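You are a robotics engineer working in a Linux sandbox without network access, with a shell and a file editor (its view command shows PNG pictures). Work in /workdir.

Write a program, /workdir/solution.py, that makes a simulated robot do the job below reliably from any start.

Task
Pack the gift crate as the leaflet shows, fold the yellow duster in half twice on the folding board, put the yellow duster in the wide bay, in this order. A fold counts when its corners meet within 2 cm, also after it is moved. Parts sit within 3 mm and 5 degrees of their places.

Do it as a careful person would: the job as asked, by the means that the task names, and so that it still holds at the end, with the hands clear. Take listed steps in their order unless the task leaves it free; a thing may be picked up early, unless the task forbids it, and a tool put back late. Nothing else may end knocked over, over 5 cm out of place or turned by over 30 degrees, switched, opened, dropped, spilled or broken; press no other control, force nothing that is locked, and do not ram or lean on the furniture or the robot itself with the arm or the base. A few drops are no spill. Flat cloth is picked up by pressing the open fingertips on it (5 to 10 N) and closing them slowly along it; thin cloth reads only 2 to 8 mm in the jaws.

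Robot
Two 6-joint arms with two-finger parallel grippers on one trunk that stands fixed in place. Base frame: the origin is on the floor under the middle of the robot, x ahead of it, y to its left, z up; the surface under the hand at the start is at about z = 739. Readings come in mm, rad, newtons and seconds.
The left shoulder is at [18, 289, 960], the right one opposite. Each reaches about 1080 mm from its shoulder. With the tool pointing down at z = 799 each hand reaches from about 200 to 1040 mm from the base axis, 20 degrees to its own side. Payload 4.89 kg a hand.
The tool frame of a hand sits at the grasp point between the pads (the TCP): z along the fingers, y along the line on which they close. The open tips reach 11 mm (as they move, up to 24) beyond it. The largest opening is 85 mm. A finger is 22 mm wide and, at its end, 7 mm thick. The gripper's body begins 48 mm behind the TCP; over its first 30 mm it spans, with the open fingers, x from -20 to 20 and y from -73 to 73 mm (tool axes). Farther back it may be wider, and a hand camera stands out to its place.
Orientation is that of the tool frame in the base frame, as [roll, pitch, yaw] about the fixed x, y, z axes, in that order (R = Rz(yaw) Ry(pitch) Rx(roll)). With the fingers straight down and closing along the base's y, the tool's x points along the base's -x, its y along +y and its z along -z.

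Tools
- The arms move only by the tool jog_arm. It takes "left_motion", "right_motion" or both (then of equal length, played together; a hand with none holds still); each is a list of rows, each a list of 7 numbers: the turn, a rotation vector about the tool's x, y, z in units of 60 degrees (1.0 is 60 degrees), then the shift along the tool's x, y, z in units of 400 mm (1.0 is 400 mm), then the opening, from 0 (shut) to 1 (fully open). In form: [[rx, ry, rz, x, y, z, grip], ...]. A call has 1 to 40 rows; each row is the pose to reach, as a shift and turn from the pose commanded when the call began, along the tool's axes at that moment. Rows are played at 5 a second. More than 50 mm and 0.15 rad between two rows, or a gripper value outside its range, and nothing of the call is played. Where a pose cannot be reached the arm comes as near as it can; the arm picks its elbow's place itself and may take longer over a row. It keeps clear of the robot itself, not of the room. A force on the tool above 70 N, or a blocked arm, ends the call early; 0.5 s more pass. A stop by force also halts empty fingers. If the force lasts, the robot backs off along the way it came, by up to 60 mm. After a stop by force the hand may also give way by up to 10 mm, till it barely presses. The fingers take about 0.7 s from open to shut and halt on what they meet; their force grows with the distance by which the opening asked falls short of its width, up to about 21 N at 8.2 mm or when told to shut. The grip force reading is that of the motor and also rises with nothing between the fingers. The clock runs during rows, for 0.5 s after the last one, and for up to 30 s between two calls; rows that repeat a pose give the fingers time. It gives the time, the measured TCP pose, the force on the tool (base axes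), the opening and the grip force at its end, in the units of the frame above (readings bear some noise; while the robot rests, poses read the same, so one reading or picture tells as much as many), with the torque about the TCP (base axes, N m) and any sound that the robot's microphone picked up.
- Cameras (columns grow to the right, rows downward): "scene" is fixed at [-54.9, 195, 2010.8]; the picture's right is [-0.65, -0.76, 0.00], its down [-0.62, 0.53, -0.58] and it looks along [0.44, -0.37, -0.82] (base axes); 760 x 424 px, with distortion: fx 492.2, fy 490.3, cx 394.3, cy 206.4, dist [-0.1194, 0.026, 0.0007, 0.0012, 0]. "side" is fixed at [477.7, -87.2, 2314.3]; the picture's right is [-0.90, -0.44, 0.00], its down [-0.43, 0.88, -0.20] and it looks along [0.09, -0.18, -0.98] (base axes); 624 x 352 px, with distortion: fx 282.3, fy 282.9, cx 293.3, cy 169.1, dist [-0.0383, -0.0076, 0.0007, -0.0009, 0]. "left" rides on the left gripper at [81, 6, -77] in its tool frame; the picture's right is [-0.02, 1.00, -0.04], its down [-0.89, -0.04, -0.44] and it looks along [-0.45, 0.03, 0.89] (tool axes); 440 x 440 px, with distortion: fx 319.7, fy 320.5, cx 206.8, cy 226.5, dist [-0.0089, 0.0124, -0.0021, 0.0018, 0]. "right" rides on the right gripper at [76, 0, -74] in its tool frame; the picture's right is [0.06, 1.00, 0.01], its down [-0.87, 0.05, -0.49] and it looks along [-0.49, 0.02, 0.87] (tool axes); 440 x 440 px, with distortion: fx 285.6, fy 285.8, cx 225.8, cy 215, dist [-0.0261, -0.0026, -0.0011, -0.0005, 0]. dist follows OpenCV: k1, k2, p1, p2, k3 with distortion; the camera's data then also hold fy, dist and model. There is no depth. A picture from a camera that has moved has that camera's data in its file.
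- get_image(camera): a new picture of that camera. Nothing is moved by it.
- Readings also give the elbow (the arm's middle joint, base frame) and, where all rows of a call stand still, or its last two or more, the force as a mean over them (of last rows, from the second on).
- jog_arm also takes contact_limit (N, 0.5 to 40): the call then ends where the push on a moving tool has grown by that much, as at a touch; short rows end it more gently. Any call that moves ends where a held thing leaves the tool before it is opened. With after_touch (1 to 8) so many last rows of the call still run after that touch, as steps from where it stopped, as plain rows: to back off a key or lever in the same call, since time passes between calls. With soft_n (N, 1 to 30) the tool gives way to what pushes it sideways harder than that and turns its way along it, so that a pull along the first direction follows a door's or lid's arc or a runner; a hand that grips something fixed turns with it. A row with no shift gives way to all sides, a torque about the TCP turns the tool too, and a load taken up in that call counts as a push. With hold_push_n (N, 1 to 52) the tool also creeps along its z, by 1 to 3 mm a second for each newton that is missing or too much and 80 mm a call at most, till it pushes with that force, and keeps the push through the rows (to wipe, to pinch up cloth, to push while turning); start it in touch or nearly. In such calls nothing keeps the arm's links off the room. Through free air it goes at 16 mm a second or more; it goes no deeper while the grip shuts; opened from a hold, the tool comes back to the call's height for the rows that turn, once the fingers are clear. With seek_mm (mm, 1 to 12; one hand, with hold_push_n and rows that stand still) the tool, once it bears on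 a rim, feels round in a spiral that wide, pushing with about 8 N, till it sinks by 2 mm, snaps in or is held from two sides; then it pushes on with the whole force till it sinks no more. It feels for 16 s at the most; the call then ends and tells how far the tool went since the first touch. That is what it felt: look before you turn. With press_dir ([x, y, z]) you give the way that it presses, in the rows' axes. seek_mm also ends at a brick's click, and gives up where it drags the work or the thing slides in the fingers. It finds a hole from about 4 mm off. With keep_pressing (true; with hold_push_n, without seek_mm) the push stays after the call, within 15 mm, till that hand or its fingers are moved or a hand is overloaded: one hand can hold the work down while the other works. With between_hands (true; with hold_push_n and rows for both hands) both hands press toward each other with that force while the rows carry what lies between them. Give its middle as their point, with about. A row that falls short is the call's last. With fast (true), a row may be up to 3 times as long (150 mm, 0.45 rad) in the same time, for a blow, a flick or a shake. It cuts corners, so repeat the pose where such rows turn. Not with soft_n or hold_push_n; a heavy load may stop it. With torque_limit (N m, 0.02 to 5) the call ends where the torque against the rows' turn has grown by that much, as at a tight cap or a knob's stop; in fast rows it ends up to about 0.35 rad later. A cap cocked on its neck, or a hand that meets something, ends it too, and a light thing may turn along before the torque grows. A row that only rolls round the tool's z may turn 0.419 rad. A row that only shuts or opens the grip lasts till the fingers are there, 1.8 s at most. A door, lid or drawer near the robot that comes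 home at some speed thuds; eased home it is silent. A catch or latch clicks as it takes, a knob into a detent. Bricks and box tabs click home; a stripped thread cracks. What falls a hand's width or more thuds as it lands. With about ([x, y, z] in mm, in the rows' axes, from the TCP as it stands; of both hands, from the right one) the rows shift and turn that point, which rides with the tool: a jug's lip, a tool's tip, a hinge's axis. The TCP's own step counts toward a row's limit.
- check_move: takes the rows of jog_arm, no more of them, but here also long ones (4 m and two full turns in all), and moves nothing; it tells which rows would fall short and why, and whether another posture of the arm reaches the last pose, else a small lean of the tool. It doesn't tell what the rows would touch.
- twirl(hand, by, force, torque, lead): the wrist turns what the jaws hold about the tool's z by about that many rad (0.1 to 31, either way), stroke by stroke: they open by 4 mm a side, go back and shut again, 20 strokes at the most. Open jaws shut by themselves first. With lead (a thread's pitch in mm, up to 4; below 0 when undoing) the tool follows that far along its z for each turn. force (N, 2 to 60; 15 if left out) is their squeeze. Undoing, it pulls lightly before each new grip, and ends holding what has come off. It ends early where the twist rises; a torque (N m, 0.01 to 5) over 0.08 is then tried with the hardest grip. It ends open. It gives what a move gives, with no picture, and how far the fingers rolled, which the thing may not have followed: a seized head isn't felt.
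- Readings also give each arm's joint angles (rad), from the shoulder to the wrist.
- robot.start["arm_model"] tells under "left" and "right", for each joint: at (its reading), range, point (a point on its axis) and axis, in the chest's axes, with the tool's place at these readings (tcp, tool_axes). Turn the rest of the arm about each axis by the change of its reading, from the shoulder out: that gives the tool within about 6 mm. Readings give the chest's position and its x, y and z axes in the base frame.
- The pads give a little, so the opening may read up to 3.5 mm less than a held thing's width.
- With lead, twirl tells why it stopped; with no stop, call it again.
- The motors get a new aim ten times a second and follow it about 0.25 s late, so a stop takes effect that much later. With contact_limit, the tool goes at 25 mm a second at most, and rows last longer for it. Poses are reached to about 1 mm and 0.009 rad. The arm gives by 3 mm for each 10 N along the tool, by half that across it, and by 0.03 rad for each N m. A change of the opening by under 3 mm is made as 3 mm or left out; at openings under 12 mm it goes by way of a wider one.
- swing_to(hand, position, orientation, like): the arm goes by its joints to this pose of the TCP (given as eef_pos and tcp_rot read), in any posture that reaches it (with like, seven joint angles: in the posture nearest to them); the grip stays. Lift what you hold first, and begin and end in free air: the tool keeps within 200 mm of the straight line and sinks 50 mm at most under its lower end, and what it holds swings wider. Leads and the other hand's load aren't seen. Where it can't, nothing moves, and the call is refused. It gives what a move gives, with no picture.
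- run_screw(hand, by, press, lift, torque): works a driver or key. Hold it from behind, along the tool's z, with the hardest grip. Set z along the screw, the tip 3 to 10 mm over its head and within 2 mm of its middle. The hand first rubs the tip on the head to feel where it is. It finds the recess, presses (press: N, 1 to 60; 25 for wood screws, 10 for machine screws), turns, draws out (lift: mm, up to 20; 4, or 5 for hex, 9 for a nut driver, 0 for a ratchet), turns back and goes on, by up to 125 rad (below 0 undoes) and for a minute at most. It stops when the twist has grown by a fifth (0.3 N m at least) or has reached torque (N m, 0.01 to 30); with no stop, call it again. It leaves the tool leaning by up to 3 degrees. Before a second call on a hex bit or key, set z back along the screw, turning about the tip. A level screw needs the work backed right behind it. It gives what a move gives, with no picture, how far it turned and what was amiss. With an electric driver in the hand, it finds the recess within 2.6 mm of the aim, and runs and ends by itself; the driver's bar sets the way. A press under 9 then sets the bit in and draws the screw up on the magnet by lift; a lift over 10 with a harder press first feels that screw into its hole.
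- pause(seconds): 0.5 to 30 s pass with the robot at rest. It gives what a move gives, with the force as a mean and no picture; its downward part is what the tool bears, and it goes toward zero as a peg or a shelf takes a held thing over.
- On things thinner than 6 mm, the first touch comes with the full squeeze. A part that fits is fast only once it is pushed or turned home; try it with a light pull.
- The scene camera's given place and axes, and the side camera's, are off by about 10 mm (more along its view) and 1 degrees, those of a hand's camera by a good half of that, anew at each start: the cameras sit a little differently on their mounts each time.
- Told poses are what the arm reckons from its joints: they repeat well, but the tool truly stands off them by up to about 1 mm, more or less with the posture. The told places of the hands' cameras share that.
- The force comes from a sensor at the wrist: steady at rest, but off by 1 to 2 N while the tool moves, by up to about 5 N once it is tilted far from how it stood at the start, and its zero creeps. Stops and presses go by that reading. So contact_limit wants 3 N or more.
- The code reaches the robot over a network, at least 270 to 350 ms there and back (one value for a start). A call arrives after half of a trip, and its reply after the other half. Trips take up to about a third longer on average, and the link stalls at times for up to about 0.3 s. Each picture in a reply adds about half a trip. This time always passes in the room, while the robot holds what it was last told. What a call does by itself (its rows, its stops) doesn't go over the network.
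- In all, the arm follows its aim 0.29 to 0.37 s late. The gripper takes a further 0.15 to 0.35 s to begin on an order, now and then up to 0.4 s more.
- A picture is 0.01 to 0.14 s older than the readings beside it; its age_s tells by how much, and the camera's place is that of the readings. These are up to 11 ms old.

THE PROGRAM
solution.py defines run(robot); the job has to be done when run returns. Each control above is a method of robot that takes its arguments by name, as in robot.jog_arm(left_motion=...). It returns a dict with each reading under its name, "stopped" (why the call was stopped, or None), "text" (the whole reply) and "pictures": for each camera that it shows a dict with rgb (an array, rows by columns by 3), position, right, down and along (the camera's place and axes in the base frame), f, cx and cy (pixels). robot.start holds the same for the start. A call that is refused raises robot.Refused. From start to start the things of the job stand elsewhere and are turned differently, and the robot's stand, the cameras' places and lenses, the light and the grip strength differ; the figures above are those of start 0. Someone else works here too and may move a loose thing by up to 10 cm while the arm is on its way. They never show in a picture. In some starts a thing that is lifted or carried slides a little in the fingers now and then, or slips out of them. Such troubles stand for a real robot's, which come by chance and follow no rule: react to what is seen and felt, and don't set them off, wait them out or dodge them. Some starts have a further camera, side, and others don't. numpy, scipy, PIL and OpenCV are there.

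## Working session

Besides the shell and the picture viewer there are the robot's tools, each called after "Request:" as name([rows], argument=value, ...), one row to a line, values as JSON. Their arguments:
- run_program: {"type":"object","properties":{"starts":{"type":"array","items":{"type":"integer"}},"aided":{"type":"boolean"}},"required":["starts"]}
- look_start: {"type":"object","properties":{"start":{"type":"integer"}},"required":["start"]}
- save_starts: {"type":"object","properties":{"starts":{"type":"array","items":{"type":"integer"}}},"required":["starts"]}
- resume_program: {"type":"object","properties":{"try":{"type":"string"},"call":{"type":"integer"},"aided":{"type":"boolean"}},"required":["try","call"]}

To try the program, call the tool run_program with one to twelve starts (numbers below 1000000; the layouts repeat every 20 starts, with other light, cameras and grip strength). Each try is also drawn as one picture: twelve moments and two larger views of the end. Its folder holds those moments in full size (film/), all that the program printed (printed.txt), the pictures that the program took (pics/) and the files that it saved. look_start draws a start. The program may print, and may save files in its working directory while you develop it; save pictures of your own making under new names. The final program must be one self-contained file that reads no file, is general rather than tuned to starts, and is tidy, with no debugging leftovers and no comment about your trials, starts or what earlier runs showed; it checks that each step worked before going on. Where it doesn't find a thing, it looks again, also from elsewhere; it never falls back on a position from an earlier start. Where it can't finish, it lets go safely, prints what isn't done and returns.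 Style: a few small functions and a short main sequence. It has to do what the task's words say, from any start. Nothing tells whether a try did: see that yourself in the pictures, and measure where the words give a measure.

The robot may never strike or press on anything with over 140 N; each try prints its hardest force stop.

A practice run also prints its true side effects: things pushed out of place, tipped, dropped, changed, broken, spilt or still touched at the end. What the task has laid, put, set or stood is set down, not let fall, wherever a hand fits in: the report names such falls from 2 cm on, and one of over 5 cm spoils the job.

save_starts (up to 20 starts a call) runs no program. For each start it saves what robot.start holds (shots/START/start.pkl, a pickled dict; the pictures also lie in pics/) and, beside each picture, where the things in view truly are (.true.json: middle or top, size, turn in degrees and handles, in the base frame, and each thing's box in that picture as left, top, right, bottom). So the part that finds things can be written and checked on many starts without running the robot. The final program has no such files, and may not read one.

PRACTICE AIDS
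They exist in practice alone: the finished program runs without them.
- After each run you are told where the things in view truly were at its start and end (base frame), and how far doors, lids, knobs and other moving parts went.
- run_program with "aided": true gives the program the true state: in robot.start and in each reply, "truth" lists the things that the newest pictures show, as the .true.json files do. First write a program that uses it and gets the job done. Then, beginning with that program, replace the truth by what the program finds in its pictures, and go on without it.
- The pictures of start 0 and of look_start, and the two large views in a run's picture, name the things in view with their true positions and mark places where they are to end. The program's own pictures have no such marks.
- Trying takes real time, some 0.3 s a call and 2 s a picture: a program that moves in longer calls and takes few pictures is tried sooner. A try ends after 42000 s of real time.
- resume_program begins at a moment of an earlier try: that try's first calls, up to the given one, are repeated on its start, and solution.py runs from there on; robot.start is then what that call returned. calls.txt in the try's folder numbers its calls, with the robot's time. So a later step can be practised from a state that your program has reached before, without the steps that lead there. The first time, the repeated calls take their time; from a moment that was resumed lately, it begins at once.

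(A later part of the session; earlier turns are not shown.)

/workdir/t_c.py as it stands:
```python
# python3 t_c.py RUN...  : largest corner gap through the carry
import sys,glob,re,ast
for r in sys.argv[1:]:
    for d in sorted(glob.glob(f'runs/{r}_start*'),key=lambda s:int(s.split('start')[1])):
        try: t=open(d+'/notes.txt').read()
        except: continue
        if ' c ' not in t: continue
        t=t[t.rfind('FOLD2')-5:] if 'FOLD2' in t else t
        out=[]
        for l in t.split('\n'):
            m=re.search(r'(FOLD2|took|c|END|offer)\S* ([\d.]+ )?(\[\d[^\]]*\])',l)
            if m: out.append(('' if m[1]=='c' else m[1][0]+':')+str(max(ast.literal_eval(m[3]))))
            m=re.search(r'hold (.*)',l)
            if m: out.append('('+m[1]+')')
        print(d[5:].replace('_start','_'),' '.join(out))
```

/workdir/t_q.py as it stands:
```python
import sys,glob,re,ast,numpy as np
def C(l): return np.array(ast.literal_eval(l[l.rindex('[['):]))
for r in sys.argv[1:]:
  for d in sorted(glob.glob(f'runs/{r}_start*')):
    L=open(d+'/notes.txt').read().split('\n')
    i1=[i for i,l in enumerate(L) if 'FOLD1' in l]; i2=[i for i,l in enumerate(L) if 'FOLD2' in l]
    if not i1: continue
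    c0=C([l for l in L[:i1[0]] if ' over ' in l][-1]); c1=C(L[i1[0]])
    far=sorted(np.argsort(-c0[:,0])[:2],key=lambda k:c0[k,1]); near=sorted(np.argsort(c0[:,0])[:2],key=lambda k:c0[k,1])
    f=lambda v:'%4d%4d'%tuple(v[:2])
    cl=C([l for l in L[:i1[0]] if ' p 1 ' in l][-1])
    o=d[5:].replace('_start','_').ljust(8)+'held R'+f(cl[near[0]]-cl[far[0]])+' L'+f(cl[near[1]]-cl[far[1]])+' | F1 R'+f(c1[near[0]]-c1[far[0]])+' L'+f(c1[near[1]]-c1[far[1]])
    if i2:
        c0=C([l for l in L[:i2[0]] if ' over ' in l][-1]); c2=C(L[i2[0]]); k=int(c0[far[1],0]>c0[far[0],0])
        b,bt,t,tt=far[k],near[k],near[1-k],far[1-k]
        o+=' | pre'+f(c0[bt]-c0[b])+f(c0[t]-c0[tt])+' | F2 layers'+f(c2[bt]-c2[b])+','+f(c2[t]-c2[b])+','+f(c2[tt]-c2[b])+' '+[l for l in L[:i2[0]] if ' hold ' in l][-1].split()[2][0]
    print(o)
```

Request:
run_program(starts=[149,171,176,180,181,182,183,184,185,186,187,189], aided=true)

```text
start 149: the program ran to its end; ended at 1253 s after 645 calls; force stops 0; side effects: none; picture: runs/083_start149/film.png
truly, at the start (base frame, mm): long pale divider middle [815.0, 8.0, 759.0], turned -76.0 degrees; short dark divider middle [750.0, -8.0, 759.0], turned -76.0 degrees; long pale divider middle [848.0, 17.0, 759.0], turned -76.0 degrees; short dark divider middle [782.0, 0.0, 759.0], turned -76.0 degrees; name board middle [718.0, -20.0, 759.0], turned -74.0 degrees; feed bottle middle [556.0, 21.0, 779.0], turned -100.0 degrees; twine spool middle [654.0, 51.0, 766.0], turned -46.0 degrees; oil bottle middle [523.0, -22.0, 779.0], turned 119.0 degrees; seedling pot middle [662.0, -104.0, 766.0], turned 113.0 degrees; wax jar middle [618.0, -32.0, 765.0], turned 8.0 degrees; seedling pot middle [596.0, -119.0, 766.0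], turned -68.0 degrees; yellow duster middle [552.0, 456.0, 755.0], its own corners [[612.0, 560.0, 754.0], [643.0, 504.0, 740.0], [478.0, 364.0, 740.0], [450.0, 503.0, 740.0]], 38% lying open; folding board top [560.0, 471.0, 740.0], turned -76.0 degrees; wide bay top [567.0, 201.0, 741.0], turned -73.0 degrees; gift crate middle [622.0, 218.0, 758.0], turned -73.0 degrees
truly, at the end (base frame, mm): long pale divider middle [707.0, 243.0, 760.0], turned -73.0 degrees; short dark divider middle [695.0, 268.0, 760.0], turned 17.0 degrees; long pale divider middle [653.0, 226.0, 760.0], turned -73.0 degrees; short dark divider middle [711.0, 216.0, 760.0], turned 17.0 degrees; name board middle [487.0, 177.0, 760.0], turned -73.0 degrees; feed bottle middle [719.0, 305.0, 784.0], turned -67.0 degrees; twine spool middle [735.0, 251.0, 772.0], turned -31.0 degrees; oil bottle middle [751.0, 198.0, 784.0], turned 137.0 degrees; seedling pot middle [696.0, 181.0, 772.0], turned 17.0 degrees; wax jar middle [680.0, 235.0, 771.0], turned -4.0 degrees; seedling pot middle [664.0, 288.0, 772.0], turned -73.0 degrees; yellow duster middle [579.0, 188.0, 750.0], its own corners [[498.0, 232.0, 747.0], [504.0, 216.0, 746.0], [492.0, 207.0, 751.0], [519.0, 234.0, 741.0]], 26% lying open; folding board top [560.0, 471.0, 740.0], turned -76.0 degrees; wide bay top [567.0, 200.0, 741.0], turned -73.0 degrees; gift crate middle [623.0, 217.0, 758.0], turned -73.0 degrees; leaflet middle [982.0, 222.0, 859.0], turned -73.0 degrees
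Done: the crate is packed and the folded duster lies in its wide bay.

start 171: the program ran to its end; ended at 1184 s after 631 calls; force stops 0; side effects: none; picture: runs/083_start171/film.png
truly, at the start (base frame, mm): long pale divider middle [623.0, -393.0, 758.0], turned -103.0 degrees; short dark divider middle [551.0, -377.0, 758.0], turned -103.0 degrees; long pale divider middle [656.0, -410.0, 758.0], turned -104.0 degrees; short dark divider middle [587.0, -385.0, 758.0], turned -103.0 degrees; name board middle [517.0, -362.0, 758.0], turned -105.0 degrees; feed bottle middle [698.0, -518.0, 779.0], turned 9.0 degrees; twine spool middle [360.0, -349.0, 766.0], turned 166.0 degrees; oil bottle middle [394.0, -251.0, 779.0], turned 143.0 degrees; seedling pot middle [433.0, -351.0, 765.0], turned 108.0 degrees; wax jar middle [401.0, -440.0, 765.0], turned -82.0 degrees; seedling pot middle [332.0, -428.0, 765.0], turned -168.0 degrees; yellow duster middle [580.0, 133.0, 753.0], its own corners [[695.0, 159.0, 745.0], [670.0, 87.0, 749.0], [461.0, 105.0, 737.0], [586.0, 211.0, 742.0]], 35% lying open; folding board top [599.0, 135.0, 737.0], turned -103.0 degrees; wide bay top [480.0, -111.0, 738.0], turned -106.0 degrees; gift crate middle [540.0, -128.0, 757.0], turned -106.0 degrees; leaflet middle [865.0, -236.0, 862.0], turned -107.0 degrees
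truly, at the end (base frame, mm): long pale divider middle [631.0, -154.0, 759.0], turned -106.0 degrees; short dark divider middle [618.0, -181.0, 759.0], turned -16.0 degrees; long pale divider middle [571.0, -137.0, 759.0], turned -106.0 degrees; short dark divider middle [635.0, -124.0, 759.0], turned -16.0 degrees; name board middle [393.0, -86.0, 759.0], turned -106.0 degrees; feed bottle middle [678.0, -107.0, 785.0], turned 52.0 degrees; twine spool middle [662.0, -163.0, 772.0], turned 175.0 degrees; oil bottle middle [643.0, -220.0, 785.0], turned 138.0 degrees; seedling pot middle [585.0, -202.0, 771.0], turned 164.0 degrees; wax jar middle [601.0, -145.0, 771.0], turned -11.0 degrees; seedling pot middle [618.0, -88.0, 771.0], turned 164.0 degrees; yellow duster middle [486.0, -113.0, 740.0], its own corners [[445.0, -39.0, 738.0], [444.0, -41.0, 739.0], [439.0, -36.0, 741.0], [439.0, -37.0, 742.0]], 26% lying open; folding board top [599.0, 135.0, 737.0], turned -103.0 degrees; wide bay top [480.0, -111.0, 738.0], turned -106.0 degrees; gift crate middle [540.0, -128.0, 757.0], turned -106.0 degrees; leaflet middle [865.0, -236.0, 862.0], turned -107.0 degrees
Done: the crate is packed and the folded duster lies in its wide bay.

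start 176: the program ran to its end; ended at 1374 s after 750 calls; force stops 0; side effects: none; picture: runs/083_start176/film.png
truly, at the start (base frame, mm): long pale divider middle [654.0, -365.0, 756.0], turned -97.0 degrees; short dark divider middle [584.0, -356.0, 756.0], turned -97.0 degrees; long pale divider middle [689.0, -369.0, 756.0], turned -97.0 degrees; short dark divider middle [551.0, -342.0, 756.0], turned 82.0 degrees; name board middle [619.0, -360.0, 756.0], turned 83.0 degrees; feed bottle middle [376.0, -310.0, 776.0], turned -155.0 degrees; twine spool middle [460.0, -279.0, 764.0], turned -144.0 degrees; oil bottle middle [750.0, -434.0, 776.0], turned -111.0 degrees; seedling pot middle [488.0, -374.0, 763.0], turned 30.0 degrees; wax jar middle [379.0, -426.0, 763.0], turned -175.0 degrees; seedling pot middle [408.0, -368.0, 763.0], turned 59.0 degrees; yellow duster middle [565.0, 167.0, 753.0], its own corners [[657.0, 207.0, 741.0], [653.0, 131.0, 748.0], [440.0, 138.0, 736.0], [592.0, 226.0, 747.0]], 31% lying open; folding board top [582.0, 159.0, 736.0], turned -97.0 degrees; wide bay top [459.0, -123.0, 737.0], turned -101.0 degrees; gift crate middle [518.0, -134.0, 755.0], turned -101.0 degrees; leaflet middle [881.0, -173.0, 859.0], turned -103.0 degrees
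truly, at the end (base frame, mm): long pale divider middle [608.0, -151.0, 757.0], turned -100.0 degrees; short dark divider middle [608.0, -122.0, 757.0], turned -11.0 degrees; long pale divider middle [550.0, -140.0, 757.0], turned -100.0 degrees; short dark divider middle [600.0, -179.0, 757.0], turned -10.0 degrees; name board middle [374.0, -107.0, 757.0], turned 79.0 degrees; feed bottle middle [648.0, -101.0, 782.0], turned -129.0 degrees; twine spool middle [637.0, -157.0, 770.0], turned -147.0 degrees; oil bottle middle [627.0, -214.0, 782.0], turned -98.0 degrees; seedling pot middle [568.0, -202.0, 769.0], turned -11.0 degrees; wax jar middle [579.0, -145.0, 769.0], turned -88.0 degrees; seedling pot middle [588.0, -89.0, 769.0], turned -11.0 degrees; yellow duster middle [635.0, 166.0, 739.0], its own corners [[718.0, 214.0, 736.0], [723.0, 217.0, 737.0], [727.0, 207.0, 738.0], [514.0, 242.0, 736.0]], 34% lying open; folding board top [582.0, 159.0, 736.0], turned -97.0 degrees; wide bay top [459.0, -123.0, 737.0], turned -101.0 degrees; wooden pot middle [719.0, -680.0, 1202.0], turned -95.0 degrees; leaflet middle [881.0, -173.0, 859.0], turned -103.0 degrees
Not done: folding the duster, putting the duster in the wide bay. Reason: the second fold does not come off.

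start 180: the program ran to its end; ended at 1134 s after 595 calls; force stops 0; side effects: none; picture: runs/083_start180/film.png
truly, at the start (base frame, mm): long pale divider middle [762.0, -275.0, 763.0], turned -96.0 degrees; short dark divider middle [695.0, -268.0, 763.0], turned -96.0 degrees; long pale divider middle [797.0, -271.0, 763.0], turned -97.0 degrees; short dark divider middle [727.0, -279.0, 763.0], turned -98.0 degrees; name board middle [661.0, -264.0, 763.0], turned -96.0 degrees; feed bottle middle [501.0, -171.0, 782.0], turned 104.0 degrees; twine spool middle [476.0, -328.0, 770.0], turned -69.0 degrees; oil bottle middle [625.0, -371.0, 782.0], turned 167.0 degrees; seedling pot middle [588.0, -196.0, 770.0], turned 156.0 degrees; wax jar middle [718.0, -384.0, 769.0], turned -3.0 degrees; seedling pot middle [526.0, -274.0, 770.0], turned 149.0 degrees; yellow duster middle [656.0, 206.0, 759.0], its own corners [[727.0, 296.0, 768.0], [745.0, 225.0, 744.0], [578.0, 151.0, 744.0], [647.0, 267.0, 749.0]], 32% lying open; folding board top [682.0, 246.0, 744.0], turned -96.0 degrees; wide bay top [579.0, -21.0, 744.0], turned -107.0 degrees; gift crate middle [634.0, -38.0, 762.0], turned -107.0 degrees
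truly, at the end (base frame, mm): long pale divider middle [721.0, -66.0, 764.0], turned -108.0 degrees; short dark divider middle [708.0, -92.0, 764.0], turned -18.0 degrees; long pale divider middle [667.0, -48.0, 764.0], turned -108.0 degrees; short dark divider middle [726.0, -38.0, 764.0], turned -18.0 degrees; name board middle [502.0, 4.0, 764.0], turned -108.0 degrees; feed bottle middle [766.0, -23.0, 788.0], turned 126.0 degrees; twine spool middle [748.0, -75.0, 776.0], turned -66.0 degrees; oil bottle middle [731.0, -129.0, 788.0], turned -174.0 degrees; seedling pot middle [677.0, -111.0, 776.0], turned -108.0 degrees; wax jar middle [694.0, -58.0, 775.0], turned 105.0 degrees; seedling pot middle [711.0, -6.0, 776.0], turned -108.0 degrees; yellow duster middle [585.0, -25.0, 748.0], its own corners [[544.0, 50.0, 745.0], [548.0, 47.0, 746.0], [538.0, 54.0, 749.0], [539.0, 50.0, 750.0]], 27% lying open; folding board top [682.0, 246.0, 744.0], turned -96.0 degrees; wide bay top [582.0, -22.0, 744.0], turned -108.0 degrees; gift crate middle [637.0, -39.0, 762.0], turned -108.0 degrees; leaflet middle [979.0, -158.0, 871.0], turned -91.0 degrees
Done: the crate is packed and the folded duster lies in its wide bay.

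start 181: the program ran to its end; ended at 1116 s after 593 calls; force stops 0; side effects: none; picture: runs/083_start181/film.png
truly, at the start (base frame, mm): long pale divider middle [660.0, -335.0, 758.0], turned 84.0 degrees; short dark divider middle [696.0, -339.0, 758.0], turned -96.0 degrees; long pale divider middle [802.0, -350.0, 758.0], turned -96.0 degrees; short dark divider middle [732.0, -340.0, 758.0], turned -96.0 degrees; name board middle [765.0, -360.0, 758.0], turned 85.0 degrees; feed bottle middle [448.0, -367.0, 778.0], turned 140.0 degrees; twine spool middle [586.0, -232.0, 765.0], turned 16.0 degrees; oil bottle middle [496.0, -266.0, 778.0], turned -174.0 degrees; seedling pot middle [570.0, -386.0, 765.0], turned 165.0 degrees; wax jar middle [691.0, -457.0, 764.0], turned -82.0 degrees; seedling pot middle [563.0, -304.0, 765.0], turned -123.0 degrees; yellow duster middle [664.0, 200.0, 754.0], its own corners [[719.0, 267.0, 738.0], [750.0, 199.0, 753.0], [563.0, 125.0, 738.0], [652.0, 275.0, 750.0]], 32% lying open; folding board top [681.0, 175.0, 737.0], turned -96.0 degrees; wide bay top [586.0, -89.0, 738.0], turned -96.0 degrees; gift crate middle [646.0, -96.0, 757.0], turned -96.0 degrees
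truly, at the end (base frame, mm): long pale divider middle [738.0, -106.0, 759.0], turned 84.0 degrees; short dark divider middle [737.0, -77.0, 759.0], turned -6.0 degrees; long pale divider middle [679.0, -100.0, 759.0], turned -96.0 degrees; short dark divider middle [731.0, -134.0, 759.0], turned -6.0 degrees; name board middle [500.0, -80.0, 759.0], turned 84.0 degrees; feed bottle middle [774.0, -52.0, 784.0], turned 170.0 degrees; twine spool middle [768.0, -110.0, 771.0], turned 15.0 degrees; oil bottle middle [763.0, -168.0, 784.0], turned -175.0 degrees; seedling pot middle [702.0, -160.0, 771.0], turned 174.0 degrees; wax jar middle [709.0, -103.0, 770.0], turned 23.0 degrees; seedling pot middle [715.0, -46.0, 771.0], turned -96.0 degrees; yellow duster middle [592.0, -93.0, 741.0], its own corners [[536.0, -30.0, 739.0], [537.0, -33.0, 740.0], [532.0, -25.0, 741.0], [533.0, -25.0, 742.0]], 26% lying open; folding board top [681.0, 175.0, 737.0], turned -96.0 degrees; wide bay top [586.0, -90.0, 738.0], turned -96.0 degrees; gift crate middle [647.0, -96.0, 757.0], turned -96.0 degrees; leaflet middle [980.0, -166.0, 859.0], turned -91.0 degrees
Done: the crate is packed and the folded duster lies in its wide bay.

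start 182: the program ran to its end; ended at 1423 s after 738 calls; force stops 0; side effects: none; picture: runs/083_start182/film.png
truly, at the start (base frame, mm): long pale divider middle [713.0, 52.0, 764.0], turned -77.0 degrees; short dark divider middle [648.0, 41.0, 764.0], turned -76.0 degrees; long pale divider middle [746.0, 60.0, 764.0], turned -77.0 degrees; short dark divider middle [683.0, 36.0, 764.0], turned -77.0 degrees; name board middle [614.0, 38.0, 764.0], turned -74.0 degrees; feed bottle middle [501.0, 56.0, 783.0], turned -84.0 degrees; twine spool middle [497.0, -128.0, 771.0], turned -44.0 degrees; oil bottle middle [430.0, 38.0, 783.0], turned 61.0 degrees; seedling pot middle [576.0, -70.0, 771.0], turned -84.0 degrees; wax jar middle [527.0, -1.0, 770.0], turned 102.0 degrees; seedling pot middle [448.0, -63.0, 771.0], turned -60.0 degrees; yellow duster middle [439.0, 507.0, 761.0], its own corners [[501.0, 590.0, 759.0], [524.0, 527.0, 752.0], [342.0, 417.0, 746.0], [409.0, 580.0, 754.0]], 34% lying open; folding board top [462.0, 516.0, 745.0], turned -77.0 degrees; wide bay top [468.0, 241.0, 746.0], turned -83.0 degrees; gift crate middle [524.0, 248.0, 763.0], turned -83.0 degrees; wooden pot middle [888.0, -220.0, 1208.0], turned -74.0 degrees
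truly, at the end (base frame, mm): long pale divider middle [611.0, 259.0, 765.0], turned -83.0 degrees; short dark divider middle [610.0, 232.0, 765.0], turned 7.0 degrees; long pale divider middle [555.0, 252.0, 765.0], turned -83.0 degrees; short dark divider middle [603.0, 286.0, 765.0], turned 8.0 degrees; name board middle [388.0, 231.0, 765.0], turned -83.0 degrees; feed bottle middle [632.0, 316.0, 788.0], turned -45.0 degrees; twine spool middle [637.0, 263.0, 777.0], turned -5.0 degrees; oil bottle middle [645.0, 209.0, 788.0], turned 86.0 degrees; seedling pot middle [590.0, 204.0, 776.0], turned 7.0 degrees; wax jar middle [583.0, 257.0, 776.0], turned 141.0 degrees; seedling pot middle [576.0, 309.0, 776.0], turned 8.0 degrees; yellow duster middle [472.0, 247.0, 748.0], its own corners [[405.0, 298.0, 746.0], [402.0, 293.0, 747.0], [399.0, 292.0, 752.0], [399.0, 295.0, 753.0]], 26% lying open; folding board top [462.0, 516.0, 745.0], turned -77.0 degrees; wide bay top [469.0, 241.0, 746.0], turned -83.0 degrees; gift crate middle [525.0, 249.0, 763.0], turned -83.0 degrees; leaflet middle [842.0, 306.0, 881.0], turned -84.0 degrees
Done: the crate is packed and the folded duster lies in its wide bay.

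start 183: the program ran to its end; ended at 1366 s after 711 calls; force stops 0; side effects: none; picture: runs/083_start183/film.png
truly, at the start (base frame, mm): long pale divider middle [584.0, -97.0, 767.0], turned -84.0 degrees; short dark divider middle [616.0, -94.0, 767.0], turned -84.0 degrees; long pale divider middle [712.0, -84.0, 767.0], turned -84.0 degrees; short dark divider middle [648.0, -90.0, 767.0], turned -84.0 degrees; name board middle [680.0, -87.0, 767.0], turned -84.0 degrees; feed bottle middle [511.0, -72.0, 785.0], turned -146.0 degrees; twine spool middle [452.0, -74.0, 774.0], turned -22.0 degrees; oil bottle middle [380.0, -57.0, 785.0], turned 131.0 degrees; seedling pot middle [538.0, -181.0, 773.0], turned 64.0 degrees; wax jar middle [444.0, -208.0, 773.0], turned 36.0 degrees; seedling pot middle [389.0, -124.0, 773.0], turned 104.0 degrees; yellow duster middle [515.0, 427.0, 766.0], its own corners [[591.0, 508.0, 758.0], [596.0, 433.0, 765.0], [417.0, 363.0, 749.0], [501.0, 491.0, 772.0]], 31% lying open; wide bay top [455.0, 139.0, 749.0], turned -94.0 degrees; wooden pot middle [819.0, -379.0, 1215.0], turned -82.0 degrees; leaflet middle [857.0, 157.0, 883.0], turned -76.0 degrees; gift crate middle [510.0, 136.0, 766.0], turned -94.0 degrees
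truly, at the end (base frame, mm): long pale divider middle [539.0, 133.0, 768.0], turned -94.0 degrees; short dark divider middle [591.0, 156.0, 768.0], turned -4.0 degrees; long pale divider middle [594.0, 130.0, 768.0], turned -94.0 degrees; short dark divider middle [587.0, 104.0, 768.0], turned -3.0 degrees; name board middle [375.0, 143.0, 768.0], turned -94.0 degrees; feed bottle middle [625.0, 181.0, 791.0], turned -111.0 degrees; twine spool middle [621.0, 128.0, 779.0], turned -2.0 degrees; oil bottle middle [617.0, 74.0, 791.0], turned 151.0 degrees; seedling pot middle [563.0, 79.0, 779.0], turned -3.0 degrees; wax jar middle [567.0, 131.0, 778.0], turned 27.0 degrees; seedling pot middle [569.0, 184.0, 779.0], turned 86.0 degrees; yellow duster middle [454.0, 137.0, 754.0], its own corners [[389.0, 197.0, 753.0], [390.0, 193.0, 754.0], [382.0, 189.0, 756.0], [390.0, 192.0, 750.0]], 27% lying open; folding board top [493.0, 406.0, 749.0], turned -84.0 degrees; wide bay top [455.0, 139.0, 749.0], turned -94.0 degrees; gift crate middle [510.0, 135.0, 766.0], turned -94.0 degrees; leaflet middle [857.0, 157.0, 883.0], turned -76.0 degrees
Done: the crate is packed and the folded duster lies in its wide bay.

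start 184: the program ran to its end; ended at 1499 s after 768 calls; force stops 0; side effects: none; picture: runs/083_start184/film.png
truly, at the start (base frame, mm): long pale divider middle [699.0, -271.0, 759.0], turned -95.0 degrees; short dark divider middle [629.0, -265.0, 759.0], turned -95.0 degrees; long pale divider middle [734.0, -274.0, 759.0], turned -95.0 degrees; short dark divider middle [664.0, -268.0, 759.0], turned -95.0 degrees; name board middle [594.0, -262.0, 759.0], turned -95.0 degrees; feed bottle middle [400.0, -287.0, 779.0], turned -174.0 degrees; twine spool middle [466.0, -256.0, 767.0], turned 39.0 degrees; oil bottle middle [462.0, -157.0, 779.0], turned -11.0 degrees; seedling pot middle [537.0, -362.0, 766.0], turned 163.0 degrees; wax jar middle [406.0, -360.0, 766.0], turned 40.0 degrees; seedling pot middle [540.0, -190.0, 766.0], turned 90.0 degrees; yellow duster middle [600.0, 210.0, 755.0], its own corners [[700.0, 288.0, 756.0], [686.0, 237.0, 746.0], [499.0, 153.0, 740.0], [564.0, 277.0, 757.0]], 31% lying open; folding board top [603.0, 249.0, 739.0], turned -95.0 degrees; wide bay top [507.0, -22.0, 740.0], turned -108.0 degrees; gift crate middle [563.0, -40.0, 758.0], turned -108.0 degrees; wooden pot middle [779.0, -583.0, 1205.0], turned -93.0 degrees
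truly, at the end (base frame, mm): long pale divider middle [650.0, -68.0, 760.0], turned -108.0 degrees; short dark divider middle [636.0, -94.0, 760.0], turned -18.0 degrees; long pale divider middle [593.0, -50.0, 760.0], turned -108.0 degrees; short dark divider middle [654.0, -40.0, 760.0], turned -18.0 degrees; name board middle [425.0, 4.0, 760.0], turned -108.0 degrees; feed bottle middle [695.0, -23.0, 785.0], turned -112.0 degrees; twine spool middle [678.0, -77.0, 773.0], turned 42.0 degrees; oil bottle middle [660.0, -131.0, 785.0], turned 6.0 degrees; seedling pot middle [638.0, -5.0, 772.0], turned 162.0 degrees; wax jar middle [621.0, -60.0, 772.0], turned 99.0 degrees; seedling pot middle [604.0, -113.0, 772.0], turned 72.0 degrees; yellow duster middle [511.0, -20.0, 743.0], its own corners [[469.0, 60.0, 743.0], [467.0, 55.0, 744.0], [478.0, 56.0, 741.0], [475.0, 59.0, 742.0]], 27% lying open; folding board top [603.0, 249.0, 739.0], turned -95.0 degrees; wide bay top [507.0, -23.0, 740.0], turned -108.0 degrees; gift crate middle [563.0, -41.0, 758.0], turned -108.0 degrees; leaflet middle [917.0, -72.0, 875.0], turned -85.0 degrees
Done: the crate is packed and the folded duster lies in its wide bay.

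start 185: the program ran to its end; ended at 1276 s after 667 calls; force stops 0; side effects: none; picture: runs/083_start185/film.png
truly, at the start (base frame, mm): long pale divider middle [789.0, -17.0, 760.0], turned -80.0 degrees; short dark divider middle [718.0, -24.0, 760.0], turned -80.0 degrees; long pale divider middle [824.0, -5.0, 760.0], turned -80.0 degrees; short dark divider middle [753.0, -18.0, 760.0], turned -80.0 degrees; name board middle [680.0, -22.0, 760.0], turned -80.0 degrees; feed bottle middle [535.0, -170.0, 780.0], turned -139.0 degrees; twine spool middle [580.0, 24.0, 767.0], turned 9.0 degrees; oil bottle middle [595.0, -165.0, 780.0], turned -175.0 degrees; seedling pot middle [743.0, -145.0, 767.0], turned 96.0 degrees; wax jar middle [497.0, -94.0, 766.0], turned 161.0 degrees; seedling pot middle [489.0, 10.0, 767.0], turned 162.0 degrees; yellow duster middle [531.0, 472.0, 757.0], its own corners [[613.0, 557.0, 755.0], [616.0, 509.0, 742.0], [429.0, 402.0, 740.0], [528.0, 534.0, 749.0]], 31% lying open; folding board top [560.0, 465.0, 739.0], turned -80.0 degrees; wide bay top [527.0, 184.0, 740.0], turned -80.0 degrees; gift crate middle [588.0, 195.0, 759.0], turned -80.0 degrees
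truly, at the end (base frame, mm): long pale divider middle [682.0, 213.0, 761.0], turned -80.0 degrees; short dark divider middle [672.0, 241.0, 761.0], turned 10.0 degrees; long pale divider middle [623.0, 202.0, 761.0], turned -80.0 degrees; short dark divider middle [683.0, 183.0, 761.0], turned 10.0 degrees; name board middle [442.0, 170.0, 761.0], turned -80.0 degrees; feed bottle middle [702.0, 276.0, 786.0], turned -108.0 degrees; twine spool middle [712.0, 219.0, 774.0], turned 24.0 degrees; oil bottle middle [723.0, 161.0, 786.0], turned -146.0 degrees; seedling pot middle [663.0, 151.0, 773.0], turned 100.0 degrees; wax jar middle [652.0, 207.0, 773.0], turned 146.0 degrees; seedling pot middle [641.0, 266.0, 773.0], turned -170.0 degrees; yellow duster middle [532.0, 180.0, 745.0], its own corners [[462.0, 234.0, 744.0], [461.0, 223.0, 744.0], [454.0, 223.0, 748.0], [463.0, 230.0, 743.0]], 25% lying open; folding board top [560.0, 465.0, 739.0], turned -80.0 degrees; wide bay top [529.0, 185.0, 740.0], turned -80.0 degrees; gift crate middle [589.0, 196.0, 759.0], turned -80.0 degrees
Done: the crate is packed and the folded duster lies in its wide bay.

start 186: the program ran to its end; ended at 1153 s after 610 calls; force stops 0; side effects: none; picture: runs/083_start186/film.png
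truly, at the start (base frame, mm): long pale divider middle [706.0, -343.0, 772.0], turned -98.0 degrees; short dark divider middle [632.0, -332.0, 772.0], turned -98.0 degrees; long pale divider middle [743.0, -348.0, 772.0], turned -98.0 degrees; short dark divider middle [669.0, -337.0, 772.0], turned -98.0 degrees; name board middle [595.0, -326.0, 772.0], turned -98.0 degrees; feed bottle middle [498.0, -251.0, 794.0], turned -137.0 degrees; twine spool middle [408.0, -335.0, 780.0], turned 154.0 degrees; oil bottle middle [444.0, -272.0, 794.0], turned 169.0 degrees; seedling pot middle [496.0, -358.0, 780.0], turned -133.0 degrees; wax jar middle [400.0, -399.0, 779.0], turned 157.0 degrees; seedling pot middle [648.0, -462.0, 780.0], turned 82.0 degrees; yellow duster middle [616.0, 173.0, 767.0], its own corners [[714.0, 225.0, 756.0], [708.0, 145.0, 758.0], [495.0, 153.0, 751.0], [634.0, 237.0, 770.0]], 31% lying open; folding board top [641.0, 182.0, 751.0], turned -98.0 degrees; wide bay top [528.0, -111.0, 752.0], turned -99.0 degrees; gift crate middle [590.0, -121.0, 771.0], turned -99.0 degrees; wooden pot middle [763.0, -659.0, 1218.0], turned -96.0 degrees
truly, at the end (base frame, mm): long pale divider middle [688.0, -135.0, 773.0], turned -99.0 degrees; short dark divider middle [679.0, -165.0, 773.0], turned -9.0 degrees; long pale divider middle [625.0, -127.0, 773.0], turned -99.0 degrees; short dark divider middle [687.0, -105.0, 773.0], turned -9.0 degrees; name board middle [437.0, -97.0, 773.0], turned -99.0 degrees; feed bottle middle [728.0, -80.0, 800.0], turned -122.0 degrees; twine spool middle [718.0, -140.0, 787.0], turned 123.0 degrees; oil bottle middle [709.0, -201.0, 800.0], turned 168.0 degrees; seedling pot middle [665.0,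 -72.0, 786.0], turned -99.0 degrees; wax jar middle [657.0, -132.0, 786.0], turned -132.0 degrees; seedling pot middle [647.0, -191.0, 786.0], turned 172.0 degrees; yellow duster middle [532.0, -112.0, 755.0], its own corners [[478.0, -46.0, 753.0], [480.0, -48.0, 754.0], [476.0, -41.0, 755.0], [475.0, -45.0, 755.0]], 26% lying open; folding board top [641.0, 182.0, 751.0], turned -98.0 degrees; wide bay top [528.0, -112.0, 752.0], turned -99.0 degrees; gift crate middle [591.0, -121.0, 771.0], turned -99.0 degrees; leaflet middle [938.0, -231.0, 871.0], turned -105.0 degrees
Done: the crate is packed and the folded duster lies in its wide bay.

start 187: the program ran to its end; ended at 1224 s after 636 calls; force stops 0; side effects: none; picture: runs/083_start187/film.png
truly, at the start (base frame, mm): long pale divider middle [770.0, -377.0, 766.0], turned 78.0 degrees; short dark divider middle [665.0, -366.0, 766.0], turned -102.0 degrees; long pale divider middle [699.0, -373.0, 766.0], turned 78.0 degrees; short dark divider middle [733.0, -380.0, 766.0], turned -102.0 degrees; name board middle [630.0, -359.0, 766.0], turned -102.0 degrees; feed bottle middle [655.0, -491.0, 786.0], turned 158.0 degrees; twine spool middle [542.0, -248.0, 774.0], turned -96.0 degrees; oil bottle middle [476.0, -232.0, 786.0], turned -6.0 degrees; seedling pot middle [534.0, -441.0, 774.0], turned -53.0 degrees; wax jar middle [463.0, -428.0, 773.0], turned -40.0 degrees; seedling pot middle [523.0, -338.0, 774.0], turned 73.0 degrees; yellow duster middle [725.0, 117.0, 763.0], its own corners [[823.0, 183.0, 763.0], [829.0, 118.0, 747.0], [613.0, 49.0, 747.0], [670.0, 205.0, 747.0]], 37% lying open; folding board top [702.0, 147.0, 746.0], turned -102.0 degrees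; wide bay top [575.0, -99.0, 747.0], turned -103.0 degrees; gift crate middle [633.0, -112.0, 765.0], turned -103.0 degrees
truly, at the end (base frame, mm): long pale divider middle [666.0, -118.0, 767.0], turned 77.0 degrees; short dark divider middle [713.0, -158.0, 767.0], turned -13.0 degrees; long pale divider middle [723.0, -132.0, 767.0], turned 77.0 degrees; short dark divider middle [726.0, -104.0, 767.0], turned -13.0 degrees; name board middle [493.0, -78.0, 767.0], turned -103.0 degrees; feed bottle middle [765.0, -83.0, 792.0], turned -128.0 degrees; twine spool middle [751.0, -139.0, 780.0], turned -97.0 degrees; oil bottle middle [739.0, -194.0, 792.0], turned -8.0 degrees; seedling pot middle [681.0, -181.0, 780.0], turned -14.0 degrees; wax jar middle [694.0, -126.0, 779.0], turned 38.0 degrees; seedling pot middle [706.0, -70.0, 780.0], turned 77.0 degrees; yellow duster middle [580.0, -102.0, 750.0], its own corners [[532.0, -30.0, 748.0], [534.0, -32.0, 749.0], [531.0, -29.0, 750.0], [531.0, -29.0, 751.0]], 26% lying open; folding board top [702.0, 147.0, 746.0], turned -102.0 degrees; wide bay top [576.0, -98.0, 747.0], turned -103.0 degrees; gift crate middle [634.0, -112.0, 765.0], turned -103.0 degrees; leaflet middle [968.0, -198.0, 870.0], turned -112.0 degrees
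Done: the crate is packed and the folded duster lies in its wide bay.

start 189: the program ran to its end; ended at 1384 s after 700 calls; force stops 0; side effects: none; picture: runs/083_start189/film.png
truly, at the start (base frame, mm): long pale divider middle [815.0, 8.0, 759.0], turned -76.0 degrees; short dark divider middle [750.0, -8.0, 759.0], turned -76.0 degrees; long pale divider middle [848.0, 17.0, 759.0], turned -76.0 degrees; short dark divider middle [782.0, 0.0, 759.0], turned -76.0 degrees; name board middle [718.0, -20.0, 759.0], turned -74.0 degrees; feed bottle middle [556.0, 21.0, 779.0], turned -100.0 degrees; twine spool middle [654.0, 51.0, 766.0], turned -46.0 degrees; oil bottle middle [523.0, -22.0, 779.0], turned 119.0 degrees; seedling pot middle [662.0, -104.0, 766.0], turned 113.0 degrees; wax jar middle [618.0, -32.0, 765.0], turned 8.0 degrees; seedling pot middle [596.0, -119.0, 766.0], turned -68.0 degrees; yellow duster middle [552.0, 456.0, 755.0], its own corners [[612.0, 560.0, 754.0], [643.0, 504.0, 740.0], [478.0, 364.0, 740.0], [450.0, 503.0, 740.0]], 38% lying open; folding board top [560.0, 471.0, 740.0], turned -76.0 degrees; wide bay top [567.0, 201.0, 741.0], turned -73.0 degrees; gift crate middle [622.0, 218.0, 758.0], turned -73.0 degrees
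truly, at the end (base frame, mm): long pale divider middle [709.0, 245.0, 760.0], turned -73.0 degrees; short dark divider middle [713.0, 218.0, 760.0], turned 17.0 degrees; long pale divider middle [654.0, 228.0, 760.0], turned -73.0 degrees; short dark divider middle [697.0, 270.0, 760.0], turned 17.0 degrees; name board middle [488.0, 177.0, 760.0], turned -72.0 degrees; feed bottle middle [719.0, 308.0, 784.0], turned -66.0 degrees; twine spool middle [736.0, 255.0, 772.0], turned -25.0 degrees; oil bottle middle [752.0, 202.0, 784.0], turned 138.0 degrees; seedling pot middle [664.0, 291.0, 772.0], turned -163.0 degrees; wax jar middle [681.0, 238.0, 771.0], turned -105.0 degrees; seedling pot middle [698.0, 184.0, 772.0], turned -73.0 degrees; yellow duster middle [578.0, 210.0, 744.0], its own corners [[508.0, 251.0, 741.0], [506.0, 253.0, 742.0], [501.0, 254.0, 743.0], [491.0, 221.0, 741.0]], 27% lying open; folding board top [560.0, 471.0, 740.0], turned -76.0 degrees; wide bay top [569.0, 202.0, 741.0], turned -73.0 degrees; gift crate middle [624.0, 219.0, 758.0], turned -73.0 degrees; leaflet middle [982.0, 222.0, 859.0], turned -73.0 degrees
Done: the crate is packed and the folded duster lies in its wide bay.
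```

```bash
cd /workdir; python3 t_c.py 083; python3 t_q.py 083; grep -h BAY runs/083*/notes.txt | tr '\n' ' '; grep -E 'CRASH|FAILED' runs/083*/notes.txt
```

```text
083_149 F:31 (right -76 25 0 40 84) t:33 32 32 32 32 32 31 34 40 43 49 41 42 40 E:39
083_171 F:9 (right -69 0 0 48 39) t:9 9 8 9 9 10 10 10 9 9 11 8 8 7 E:7
083_180 F:11 (right -74 25 0 56 7) t:13 12 11 12 13 12 12 11 12 13 13 13 12 12 E:12
083_181 F:11 (right -74 25 0 56 13) t:11 10 11 10 11 11 10 11 11 13 19 10 10 10 E:9
083_182 F:7 (right -71 15 0 40 88) t:6 6 6 6 6 4 6 8 6 5 11 16 10 10 E:10
083_183 F:7 (right -70 25 15 40 48) t:8 8 8 9 8 9 8 10 11 14 14 12 18 10 E:11
083_184 F:11 (right -72 15 0 40 49) t:12 12 11 11 9 9 8 8 8 7 18 11 10 10 E:11
083_185 F:14 (right -72 25 15 40 81) t:15 15 14 15 14 14 14 14 15 20 20 12 12 13 E:14
083_186 F:13 (right -72 25 15 48 29) t:12 12 12 12 12 12 12 11 11 12 19 9 8 8 E:8
083_187 F:6 (right -71 25 0 56 -15) t:6 6 6 5 5 6 6 6 6 6 7 8 5 5 E:4
083_189 F:10 (right -70 25 15 40 81) t:13 18 18 19 19 20 19 18 18 30 35 35 36 34 E:35
083_149 held R -11  -5 L -20   6 | F1 R  19   1 L -13   0 | pre  -3  19   0 -13 | F2 layers  -2  20, -14  14, -15  25 l
083_171 held R  -6   1 L -16   1 | F1 R  -3  -1 L   2   0 | pre  -2  -2  -1   3 | F2 layers  -2  -2,   7   1,   2  -1 r
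083_176 held R  -1   2 L -25   0 | F1 R   6  -1 L -19   4
083_180 held R -18   1 L  -6   2 | F1 R -12  -1 L   3   4 | pre  -4 -10  -7   1 | F2 layers  -3  -8,   5   1,  -4   2 l
083_181 held R -11   1 L  -7  -1 | F1 R  -5   1 L   3  -1 | pre  -2  -5  -3   4 | F2 layers  -3  -5,   8  -3,   6  -4 r
083_182 held R -11   0 L -10  -7 | F1 R  -5  -1 L   3  -3 | pre  -3  -1  -1   2 | F2 layers  -3  -3,  -2   0,  -2  -1 l
083_183 held R -12  -8 L -18   0 | F1 R  -2  -7 L  -4  -4 | pre   7  -2   3  -4 | F2 layers   7  -2,   1  -7,   0   1 r
083_184 held R  -5   1 L  -9   1 | F1 R   3  -1 L   4   1 | pre  -2   3  -5   0 | F2 layers  -1   3,   5   1,  -6   6 r
083_185 held R -11 -11 L -20   5 | F1 R   0  -3 L  -6 -10 | pre   2  -1   6  -5 | F2 layers   4  -2,  -9   2,  -4   7 l
083_186 held R -10   2 L  -6  -2 | F1 R  -3   3 L   6   0 | pre  -4  -4  -3   4 | F2 layers  -4  -4,   9  -3,   5  -2 r
083_187 held R  -8   2 L -10   4 | F1 R  -4   0 L  -3   2 | pre  -5  -3  -2  -3 | F2 layers  -4  -3,  -2  -2,  -4   3 r
083_189 held R -15   3 L -19  -4 | F1 R  -6   3 L  -9   2 | pre  -4  -6  -4  -9 | F2 layers  -2  -5,  -5  -7, -10   0 l
1252 BAY 1.22 1183 BAY 1.12 1133 BAY 1.14 1116 BAY 1.3 1422 BAY 1.36 1366 BAY 1.47 1498 BAY 1.63 1275 BAY 1.08 1152 BAY 1.1 1223 BAY 1.08 1383 BAY 1.22 runs/083_start176/notes.txt:1368 FAILED the second fold does not come off
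```

```bash
cd /workdir && sed -n '/PACKED/,$p' runs/083_start176/notes.txt | cut -c1-230
```

```text
615 PACKED
622   see 0.31 [206. 159.] 1.456 -15 [157 124 213  65]
631 PLACES ((2.134970326401131), 60) ((82.3657050463014), 90) ((-5.333333333333333), 10)
658   see 0.31 [210. 156.] 1.46 -14 [162 121 215  64]
667   load 1 [ 6. -8.]
675   see 0.52 [238. 217.] 1.2 2 [197 198 239 102]
684   load 1 [ 6. 15.]
692   see 0.62 [240. 229.] 1.206 14 [168 207 243 161]
700   load 0 [6. 7.]
713   see 0.59 [221. 262.] 1.211 45 [223 279 106 185]
724   load 2 [ 6. -4.]
731   see 0.63 [237. 243.] 1.156 19 [234 244 153 173]
739   load 0 [12.  2.]
751 !! left stopped in row 4 (left hand): the held thing left the tool; the commanded pose is now the measured one [-74.86   9.44   1.  ] insist slide
758   see 0.88 [271. 262.] 1.14 22 [206 247 260 233]
758 ROUND [260, 204, 247, 238, 362, 305] [[105, -10, 5], [-138, -106, 5], [-232, 123, -8], [-36, 183, 0]]
768   load 1 [15.  2.]
780 !! left stopped in row 2 (left hand): the held thing left the tool; the commanded pose is now the measured one [-0.1  0.4 -3.3] insist slide
785   see 0.91 [272. 256.] 1.057 2 [258 238 248 250]
785 ROUND [247, 257, 236, 249, 349, 351] [[84, -60, 5], [-164, -58, 5], [-172, 178, 2], [86, 189, 0]]
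785 FLAT True -204.5 60
794   load 1 [14. -1.]
798 !! left stopped in row 2 (left hand): the held thing left the tool; the commanded pose is now the measured one [-1.8  0.3 -3.7] insist slide
803   see 0.92 [270. 260.] 1.055 0 [258 249 250 246]
803 over [9. 3.] [251, 256, 249, 241, 352, 353] [[34, -62, 5], [-217, -63, -2], [-217, 186, 1], [40, 179, 0]]
812   load 1 [14. -0.]
816 !! left stopped in row 2 (left hand): the held thing left the tool; the commanded pose is now the measured one [-3.1 -0.3 -3.6] insist slide
821   see 0.89 [260. 263.] 1.063 1 [248 243 238 244]
821 over [19. 19.] [246, 248, 248, 240, 347, 348] [[24, -61, 5], [-221, -68, -17], [-224, 181, -21], [24, 180, 0]]
834 hold right -39 0 0 48 -12
844 took 1.7 [247, 248, 248, 240, 346, 348] [[24, -61, 5], [-223, -66, 10], [-223, 180, -23], [24, 180, 0]]
852 hold left 151 55 15 56 -1
861 took 1.7 [229, 226, 245, 240, 329, 336] [[24, -61, 5], [-204, -66, 33], [-203, 178, 4], [24, 180, 0]]
866 p 0.2 [1.7, 1.7] [206, 196, 245, 240, 310, 320] [[24, -61, 5], [-171, -64, 72], [-166, 180, 51], [24, 180, 0]]
869 p 0.53 [1.7, 1.7] [175, 166, 243, 242, 290, 303] [[24, -61, 5], [-95, -63, 134], [-96, 180, 114], [25, 182, 0]]
870 p 0.6 [1.7, 1.7] [157, 154, 244, 242, 284, 292] [[24, -61, 5], [-74, -62, 128], [-83, 182, 109], [25, 182, 0]]
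873 p 0.8 [1.7, 1.7] [96, 97, 242, 242, 258, 261] [[24, -61, 5], [-25, -60, 88], [-41, 181, 71], [25, 182, 0]]
875 p 0.95 [1.7, 1.7] [52, 52, 242, 243, 249, 246] [[24, -62, 5], [12, -58, 56], [-10, 183, 39], [25, 182, 0]]
876 p 1 [1.7, 1.7] [27, 29, 241, 243, 244, 242] [[24, -61, 5], [22, -58, 32], [2, 183, 15], [27, 183, 0]]
876 AIM [([12.3, -30.9], [14.3, -30.9]), ([5.7, 155.4], [7.7, 155.4])]
878 p 1 [1.7, 1.7] [27, 29, 242, 243, 244, 243] [[24, -61, 5], [23, -59, 32], [3, 183, 15], [28, 183, 0]]
882 p 1.09 [15.6, 15.6] [6, 34, 245, 244, 244, 244] [[25, -61, 5], [31, -62, 6], [1, 181, 22], [28, 183, 0]]
886 p 1.05 [15.6, 15.6] [6, 34, 245, 244, 244, 244] [[25, -61, 5], [31, -62, 6], [1, 181, 22], [28, 183, 0]]
895   see 0.48 [136. 257.] 1.086 0 [119 253 127 243]
903 pat [6, 34, 246, 245, 245, 245] [[26, -62, 5], [32, -63, 6], [1, 181, 22], [28, 183, 0]]
909 pat [6, 25, 250, 245, 249, 245] [[26, -62, 5], [32, -63, 6], [10, 187, 16], [29, 183, 0]]
913   see 0.48 [135. 258.] 1.086 0 [120 253 127 243]
913 FOLD1 [6, 25, 250, 245, 249, 245] [[26, -62, 5], [32, -63, 6], [10, 187, 16], [29, 183, 0]]
913 fold2 right 10
922   load 1 [ 6. 12.]
933   see 0.5 [135. 270.] 1.066 45 [120 264 129 254]
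933 turn [6, 24, 258, 253, 257, 254] [[174, 14, 3], [180, 18, 4], [-14, 189, 22], [-4, 194, 0]]
940   load 0 [  8. -10.]
951   see 0.49 [273. 133.] 1.046 -4 [261 125 260 128]
951 turn [5, 21, 261, 258, 261, 258] [[117, 55, 5], [118, 60, 6], [-143, 65, 24], [-140, 76, 5]]
964   load 3 [11.  1.]
969 !! left stopped in row 2 (left hand): the held thing left the tool; the commanded pose is now the measured one [-1.1  0.1 -2. ] insist slide
974   see 0.46 [270. 133.] 1.07 0 [249 123 256 127]
974 over [8.] [6, 23, 259, 254, 260, 253] [[34, 68, 5], [32, 73, 6], [-226, 61, 15], [-220, 71, -5]]
984   load 1 [12.  1.]
988 !! left stopped in row 2 (left hand): the held thing left the tool; the commanded pose is now the measured one [-2.3  0.5 -2.7] insist slide
992   see 0.46 [262. 133.] 1.096 -1 [257 106 235 127]
992 over [20.] [6, 50, 260, 245, 262, 243] [[23, 66, 5], [21, 72, 6], [-238, 54, 16], [-220, 74, -26]]
1003 hold right 19 0 0 48 -12
1013 took 1.9 [5, 28, 252, 239, 252, 238] [[22, 67, 5], [21, 72, 6], [-230, 61, -10], [-215, 75, -29]]
1018 p 0.2 [1.7] [5, 93, 219, 243, 220, 243] [[22, 67, 5], [21, 72, 6], [-192, 66, 60], [-219, 71, -29]]
1021 p 0.53 [1.7] [5, 165, 168, 239, 169, 239] [[22, 67, 5], [21, 72, 6], [-105, 72, 118], [-215, 37, 0]]
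1022 p 0.6 [1.9] [5, 162, 149, 221, 150, 221] [[22, 67, 5], [21, 72, 6], [-82, 73, 114], [-198, 44, 4]]
1025 p 0.8 [1.9] [5, 146, 86, 193, 87, 192] [[22, 67, 5], [21, 72, 6], [-32, 72, 74], [-170, 67, 25]]
1027 p 0.95 [1.9] [5, 129, 45, 149, 46, 148] [[22, 67, 5], [21, 72, 6], [-3, 73, 44], [-124, 99, 5]]
1028 p 1 [1.9] [5, 126, 41, 149, 42, 147] [[22, 67, 5], [21, 72, 6], [-5, 69, 38], [-124, 98, 5]]
1028 AIM [([3.0, 20.2], [4.0, 20.2])]
1030 p 1 [1.9] [5, 129, 40, 149, 41, 147] [[22, 67, 5], [21, 72, 6], [-2, 68, 38], [-124, 98, 5]]
1033 p 1.09 [16.1] [5, 159, 11, 150, 8, 148] [[22, 67, 5], [21, 72, 6], [30, 65, 7], [-125, 99, 5]]
1036 p 1.05 [16.1] [5, 159, 11, 150, 8, 148] [[22, 67, 5], [21, 72, 6], [30, 65, 7], [-125, 99, 5]]
1045   see 0.31 [211. 142.] 1.393 -10 [157  55 225 122]
1054   load 1 [ 6. -4.]
1062   see 0.31 [203. 147.] 1.148 0 [197 137 120 120]
1062 fold2 right 10
1062 turn [5, 162, 12, 152, 9, 151] [[135, 75, 5], [134, 80, 6], [144, 73, 7], [-17, 93, 5]]
1072   load 1 [ 6. 10.]
1081   see 0.31 [200. 145.] 1.145 2 [187 130 126 126]
1081 turn [5, 161, 13, 154, 8, 152] [[3, 80, 5], [2, 85, 6], [10, 75, 7], [-150, 91, 5]]
1091   load 1 [14.  1.]
1095 !! left stopped in row 2 (left hand): the held thing left the tool; the commanded pose is now the measured one [-1.1  0.3 -2.5] insist slide
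1100   see 0.31 [190. 148.] 1.118 -2 [156 145 130 124]
1100 over [105.] [5, 162, 12, 154, 8, 153] [[-61, 64, 5], [-62, 68, 6], [-54, 58, 7], [-213, 92, -3]]
1112   load 1 [13. -3.]
1116 !! left stopped in row 2 (left hand): the held thing left the tool; the commanded pose is now the measured one [-0.3 -0.1 -3.7] insist slide
1121   see 0.31 [212. 138.] 1.125 -3 [166 150 127 123]
1121 ROLLED [4, 174, 12, 166, 9, 164] [[21, 64, 5], [20, 68, 6], [29, 59, 7], [-144, 75, 5]]
1124   see 0.31 [212. 138.] 1.128 -3 [165 150 127 123]
1132   load 0 [8. 6.]
1140   see 0.32 [213. 140.] 1.116 -3 [172 153 127 123]
1140 fold2 left 90
1140 turn [4, 180, 13, 171, 10, 170] [[130, 70, 5], [129, 74, 6], [138, 64, 7], [-41, 80, 5]]
1147   load 0 [ 8. 11.]
1157   see 0.32 [213. 142.] 1.339 -8 [172  53 223 125]
1157 turn [4, 179, 12, 171, 9, 170] [[5, 140, 5], [4, 143, 6], [11, 133, 7], [-166, 162, 5]]
1166   load 1 [ 7. -4.]
1176   see 0.32 [212. 140.] 1.108 -1 [173 153 129 125]
1176 turn [4, 181, 12, 172, 10, 171] [[130, 152, 5], [130, 156, 6], [139, 147, 7], [-42, 159, 5]]
1185   load 1 [ 6. 27.]
1195   see 0.32 [212. 141.] 1.11 -2 [172 152 128 126]
1195 turn [4, 179, 13, 170, 10, 170] [[0, 152, 5], [1, 156, 6], [9, 146, 7], [-170, 159, 5]]
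1207   load 2 [12.  3.]
1212 !! left stopped in row 2 (left hand): the held thing left the tool; the commanded pose is now the measured one [-1.1  0.5 -2.6] insist slide
1217   see 0.32 [210. 137.] 1.112 -3 [167 147 129 124]
1217 over [90.] [4, 174, 12, 165, 10, 165] [[-50, 150, 5], [-50, 154, 6], [-41, 145, 7], [-215, 160, 0]]
1226   load 1 [11. -0.]
1231 !! left stopped in row 2 (left hand): the held thing left the tool; the commanded pose is now the measured one [-0.4  0.2 -3. ] insist slide
1236   see 0.3 [210. 139.] 1.348 -2 [166  51 221 125]
1236 ROLLED [4, 174, 12, 165, 10, 164] [[17, 150, 5], [17, 154, 6], [26, 145, 7], [-148, 158, 5]]
1239   see 0.3 [209. 138.] 1.339 -2 [165  52 221 126]
1250   load 2 [6. 8.]
1258   see 0.32 [216. 143.] 1.358 -1 [175  52 224 123]
1258 fold2 right 10
1258 turn [3, 181, 12, 170, 12, 173] [[116, 154, 5], [118, 156, 6], [127, 147, 7], [-55, 154, 5]]
1267   load 1 [7. 7.]
1277   see 0.35 [234. 139.] 1.373 34 [206  40 246 124]
1277 turn [4, 211, 10, 202, 11, 205] [[15, 144, 5], [17, 148, 6], [26, 143, 7], [-153, 32, 5]]
1284   load 0 [  8. -10.]
1294   see 0.35 [238. 138.] 1.364 1 [206  40 248 124]
1294 turn [5, 210, 10, 200, 11, 203] [[126, 71, 5], [130, 75, 6], [136, 67, 7], [-74, 69, 5]]
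1301   load 0 [8. 9.]
1310   see 0.36 [239. 136.] 1.371 15 [211  37 250 126]
1310 turn [4, 216, 10, 207, 11, 210] [[59, 80, 5], [61, 83, 6], [69, 76, 7], [-143, 30, 5]]
1320   load 1 [15.  1.]
1325 !! left stopped in row 2 (left hand): the held thing left the tool; the commanded pose is now the measured one [-1.3  0.1 -2.7] insist slide
1329   see 0.32 [196. 129.] 1.185 15 [162 130 130 126]
1329 over [88.] [4, 186, 10, 178, 9, 181] [[-52, 86, 5], [-51, 90, 6], [-43, 82, 7], [-216, 38, -46]]
1339   load 1 [15. -0.]
1344 !! left stopped in row 2 (left hand): the held thing left the tool; the commanded pose is now the measured one [ 0.8  0.3 -3.1] insist slide
1349   see 0.34 [226. 132.] 1.347 1 [206  38 236 127]
1349 ROLLED [5, 209, 10, 200, 10, 202] [[17, 88, 5], [20, 92, 6], [27, 84, 7], [-183, 85, 0]]
1352   see 0.34 [225. 132.] 1.346 2 [206  38 235 127]
1360   load 0 [8. 5.]
1368   see 0.34 [235. 133.] 1.371 0 [212  38 244 124]
1368 FAILED the second fold does not come off
```

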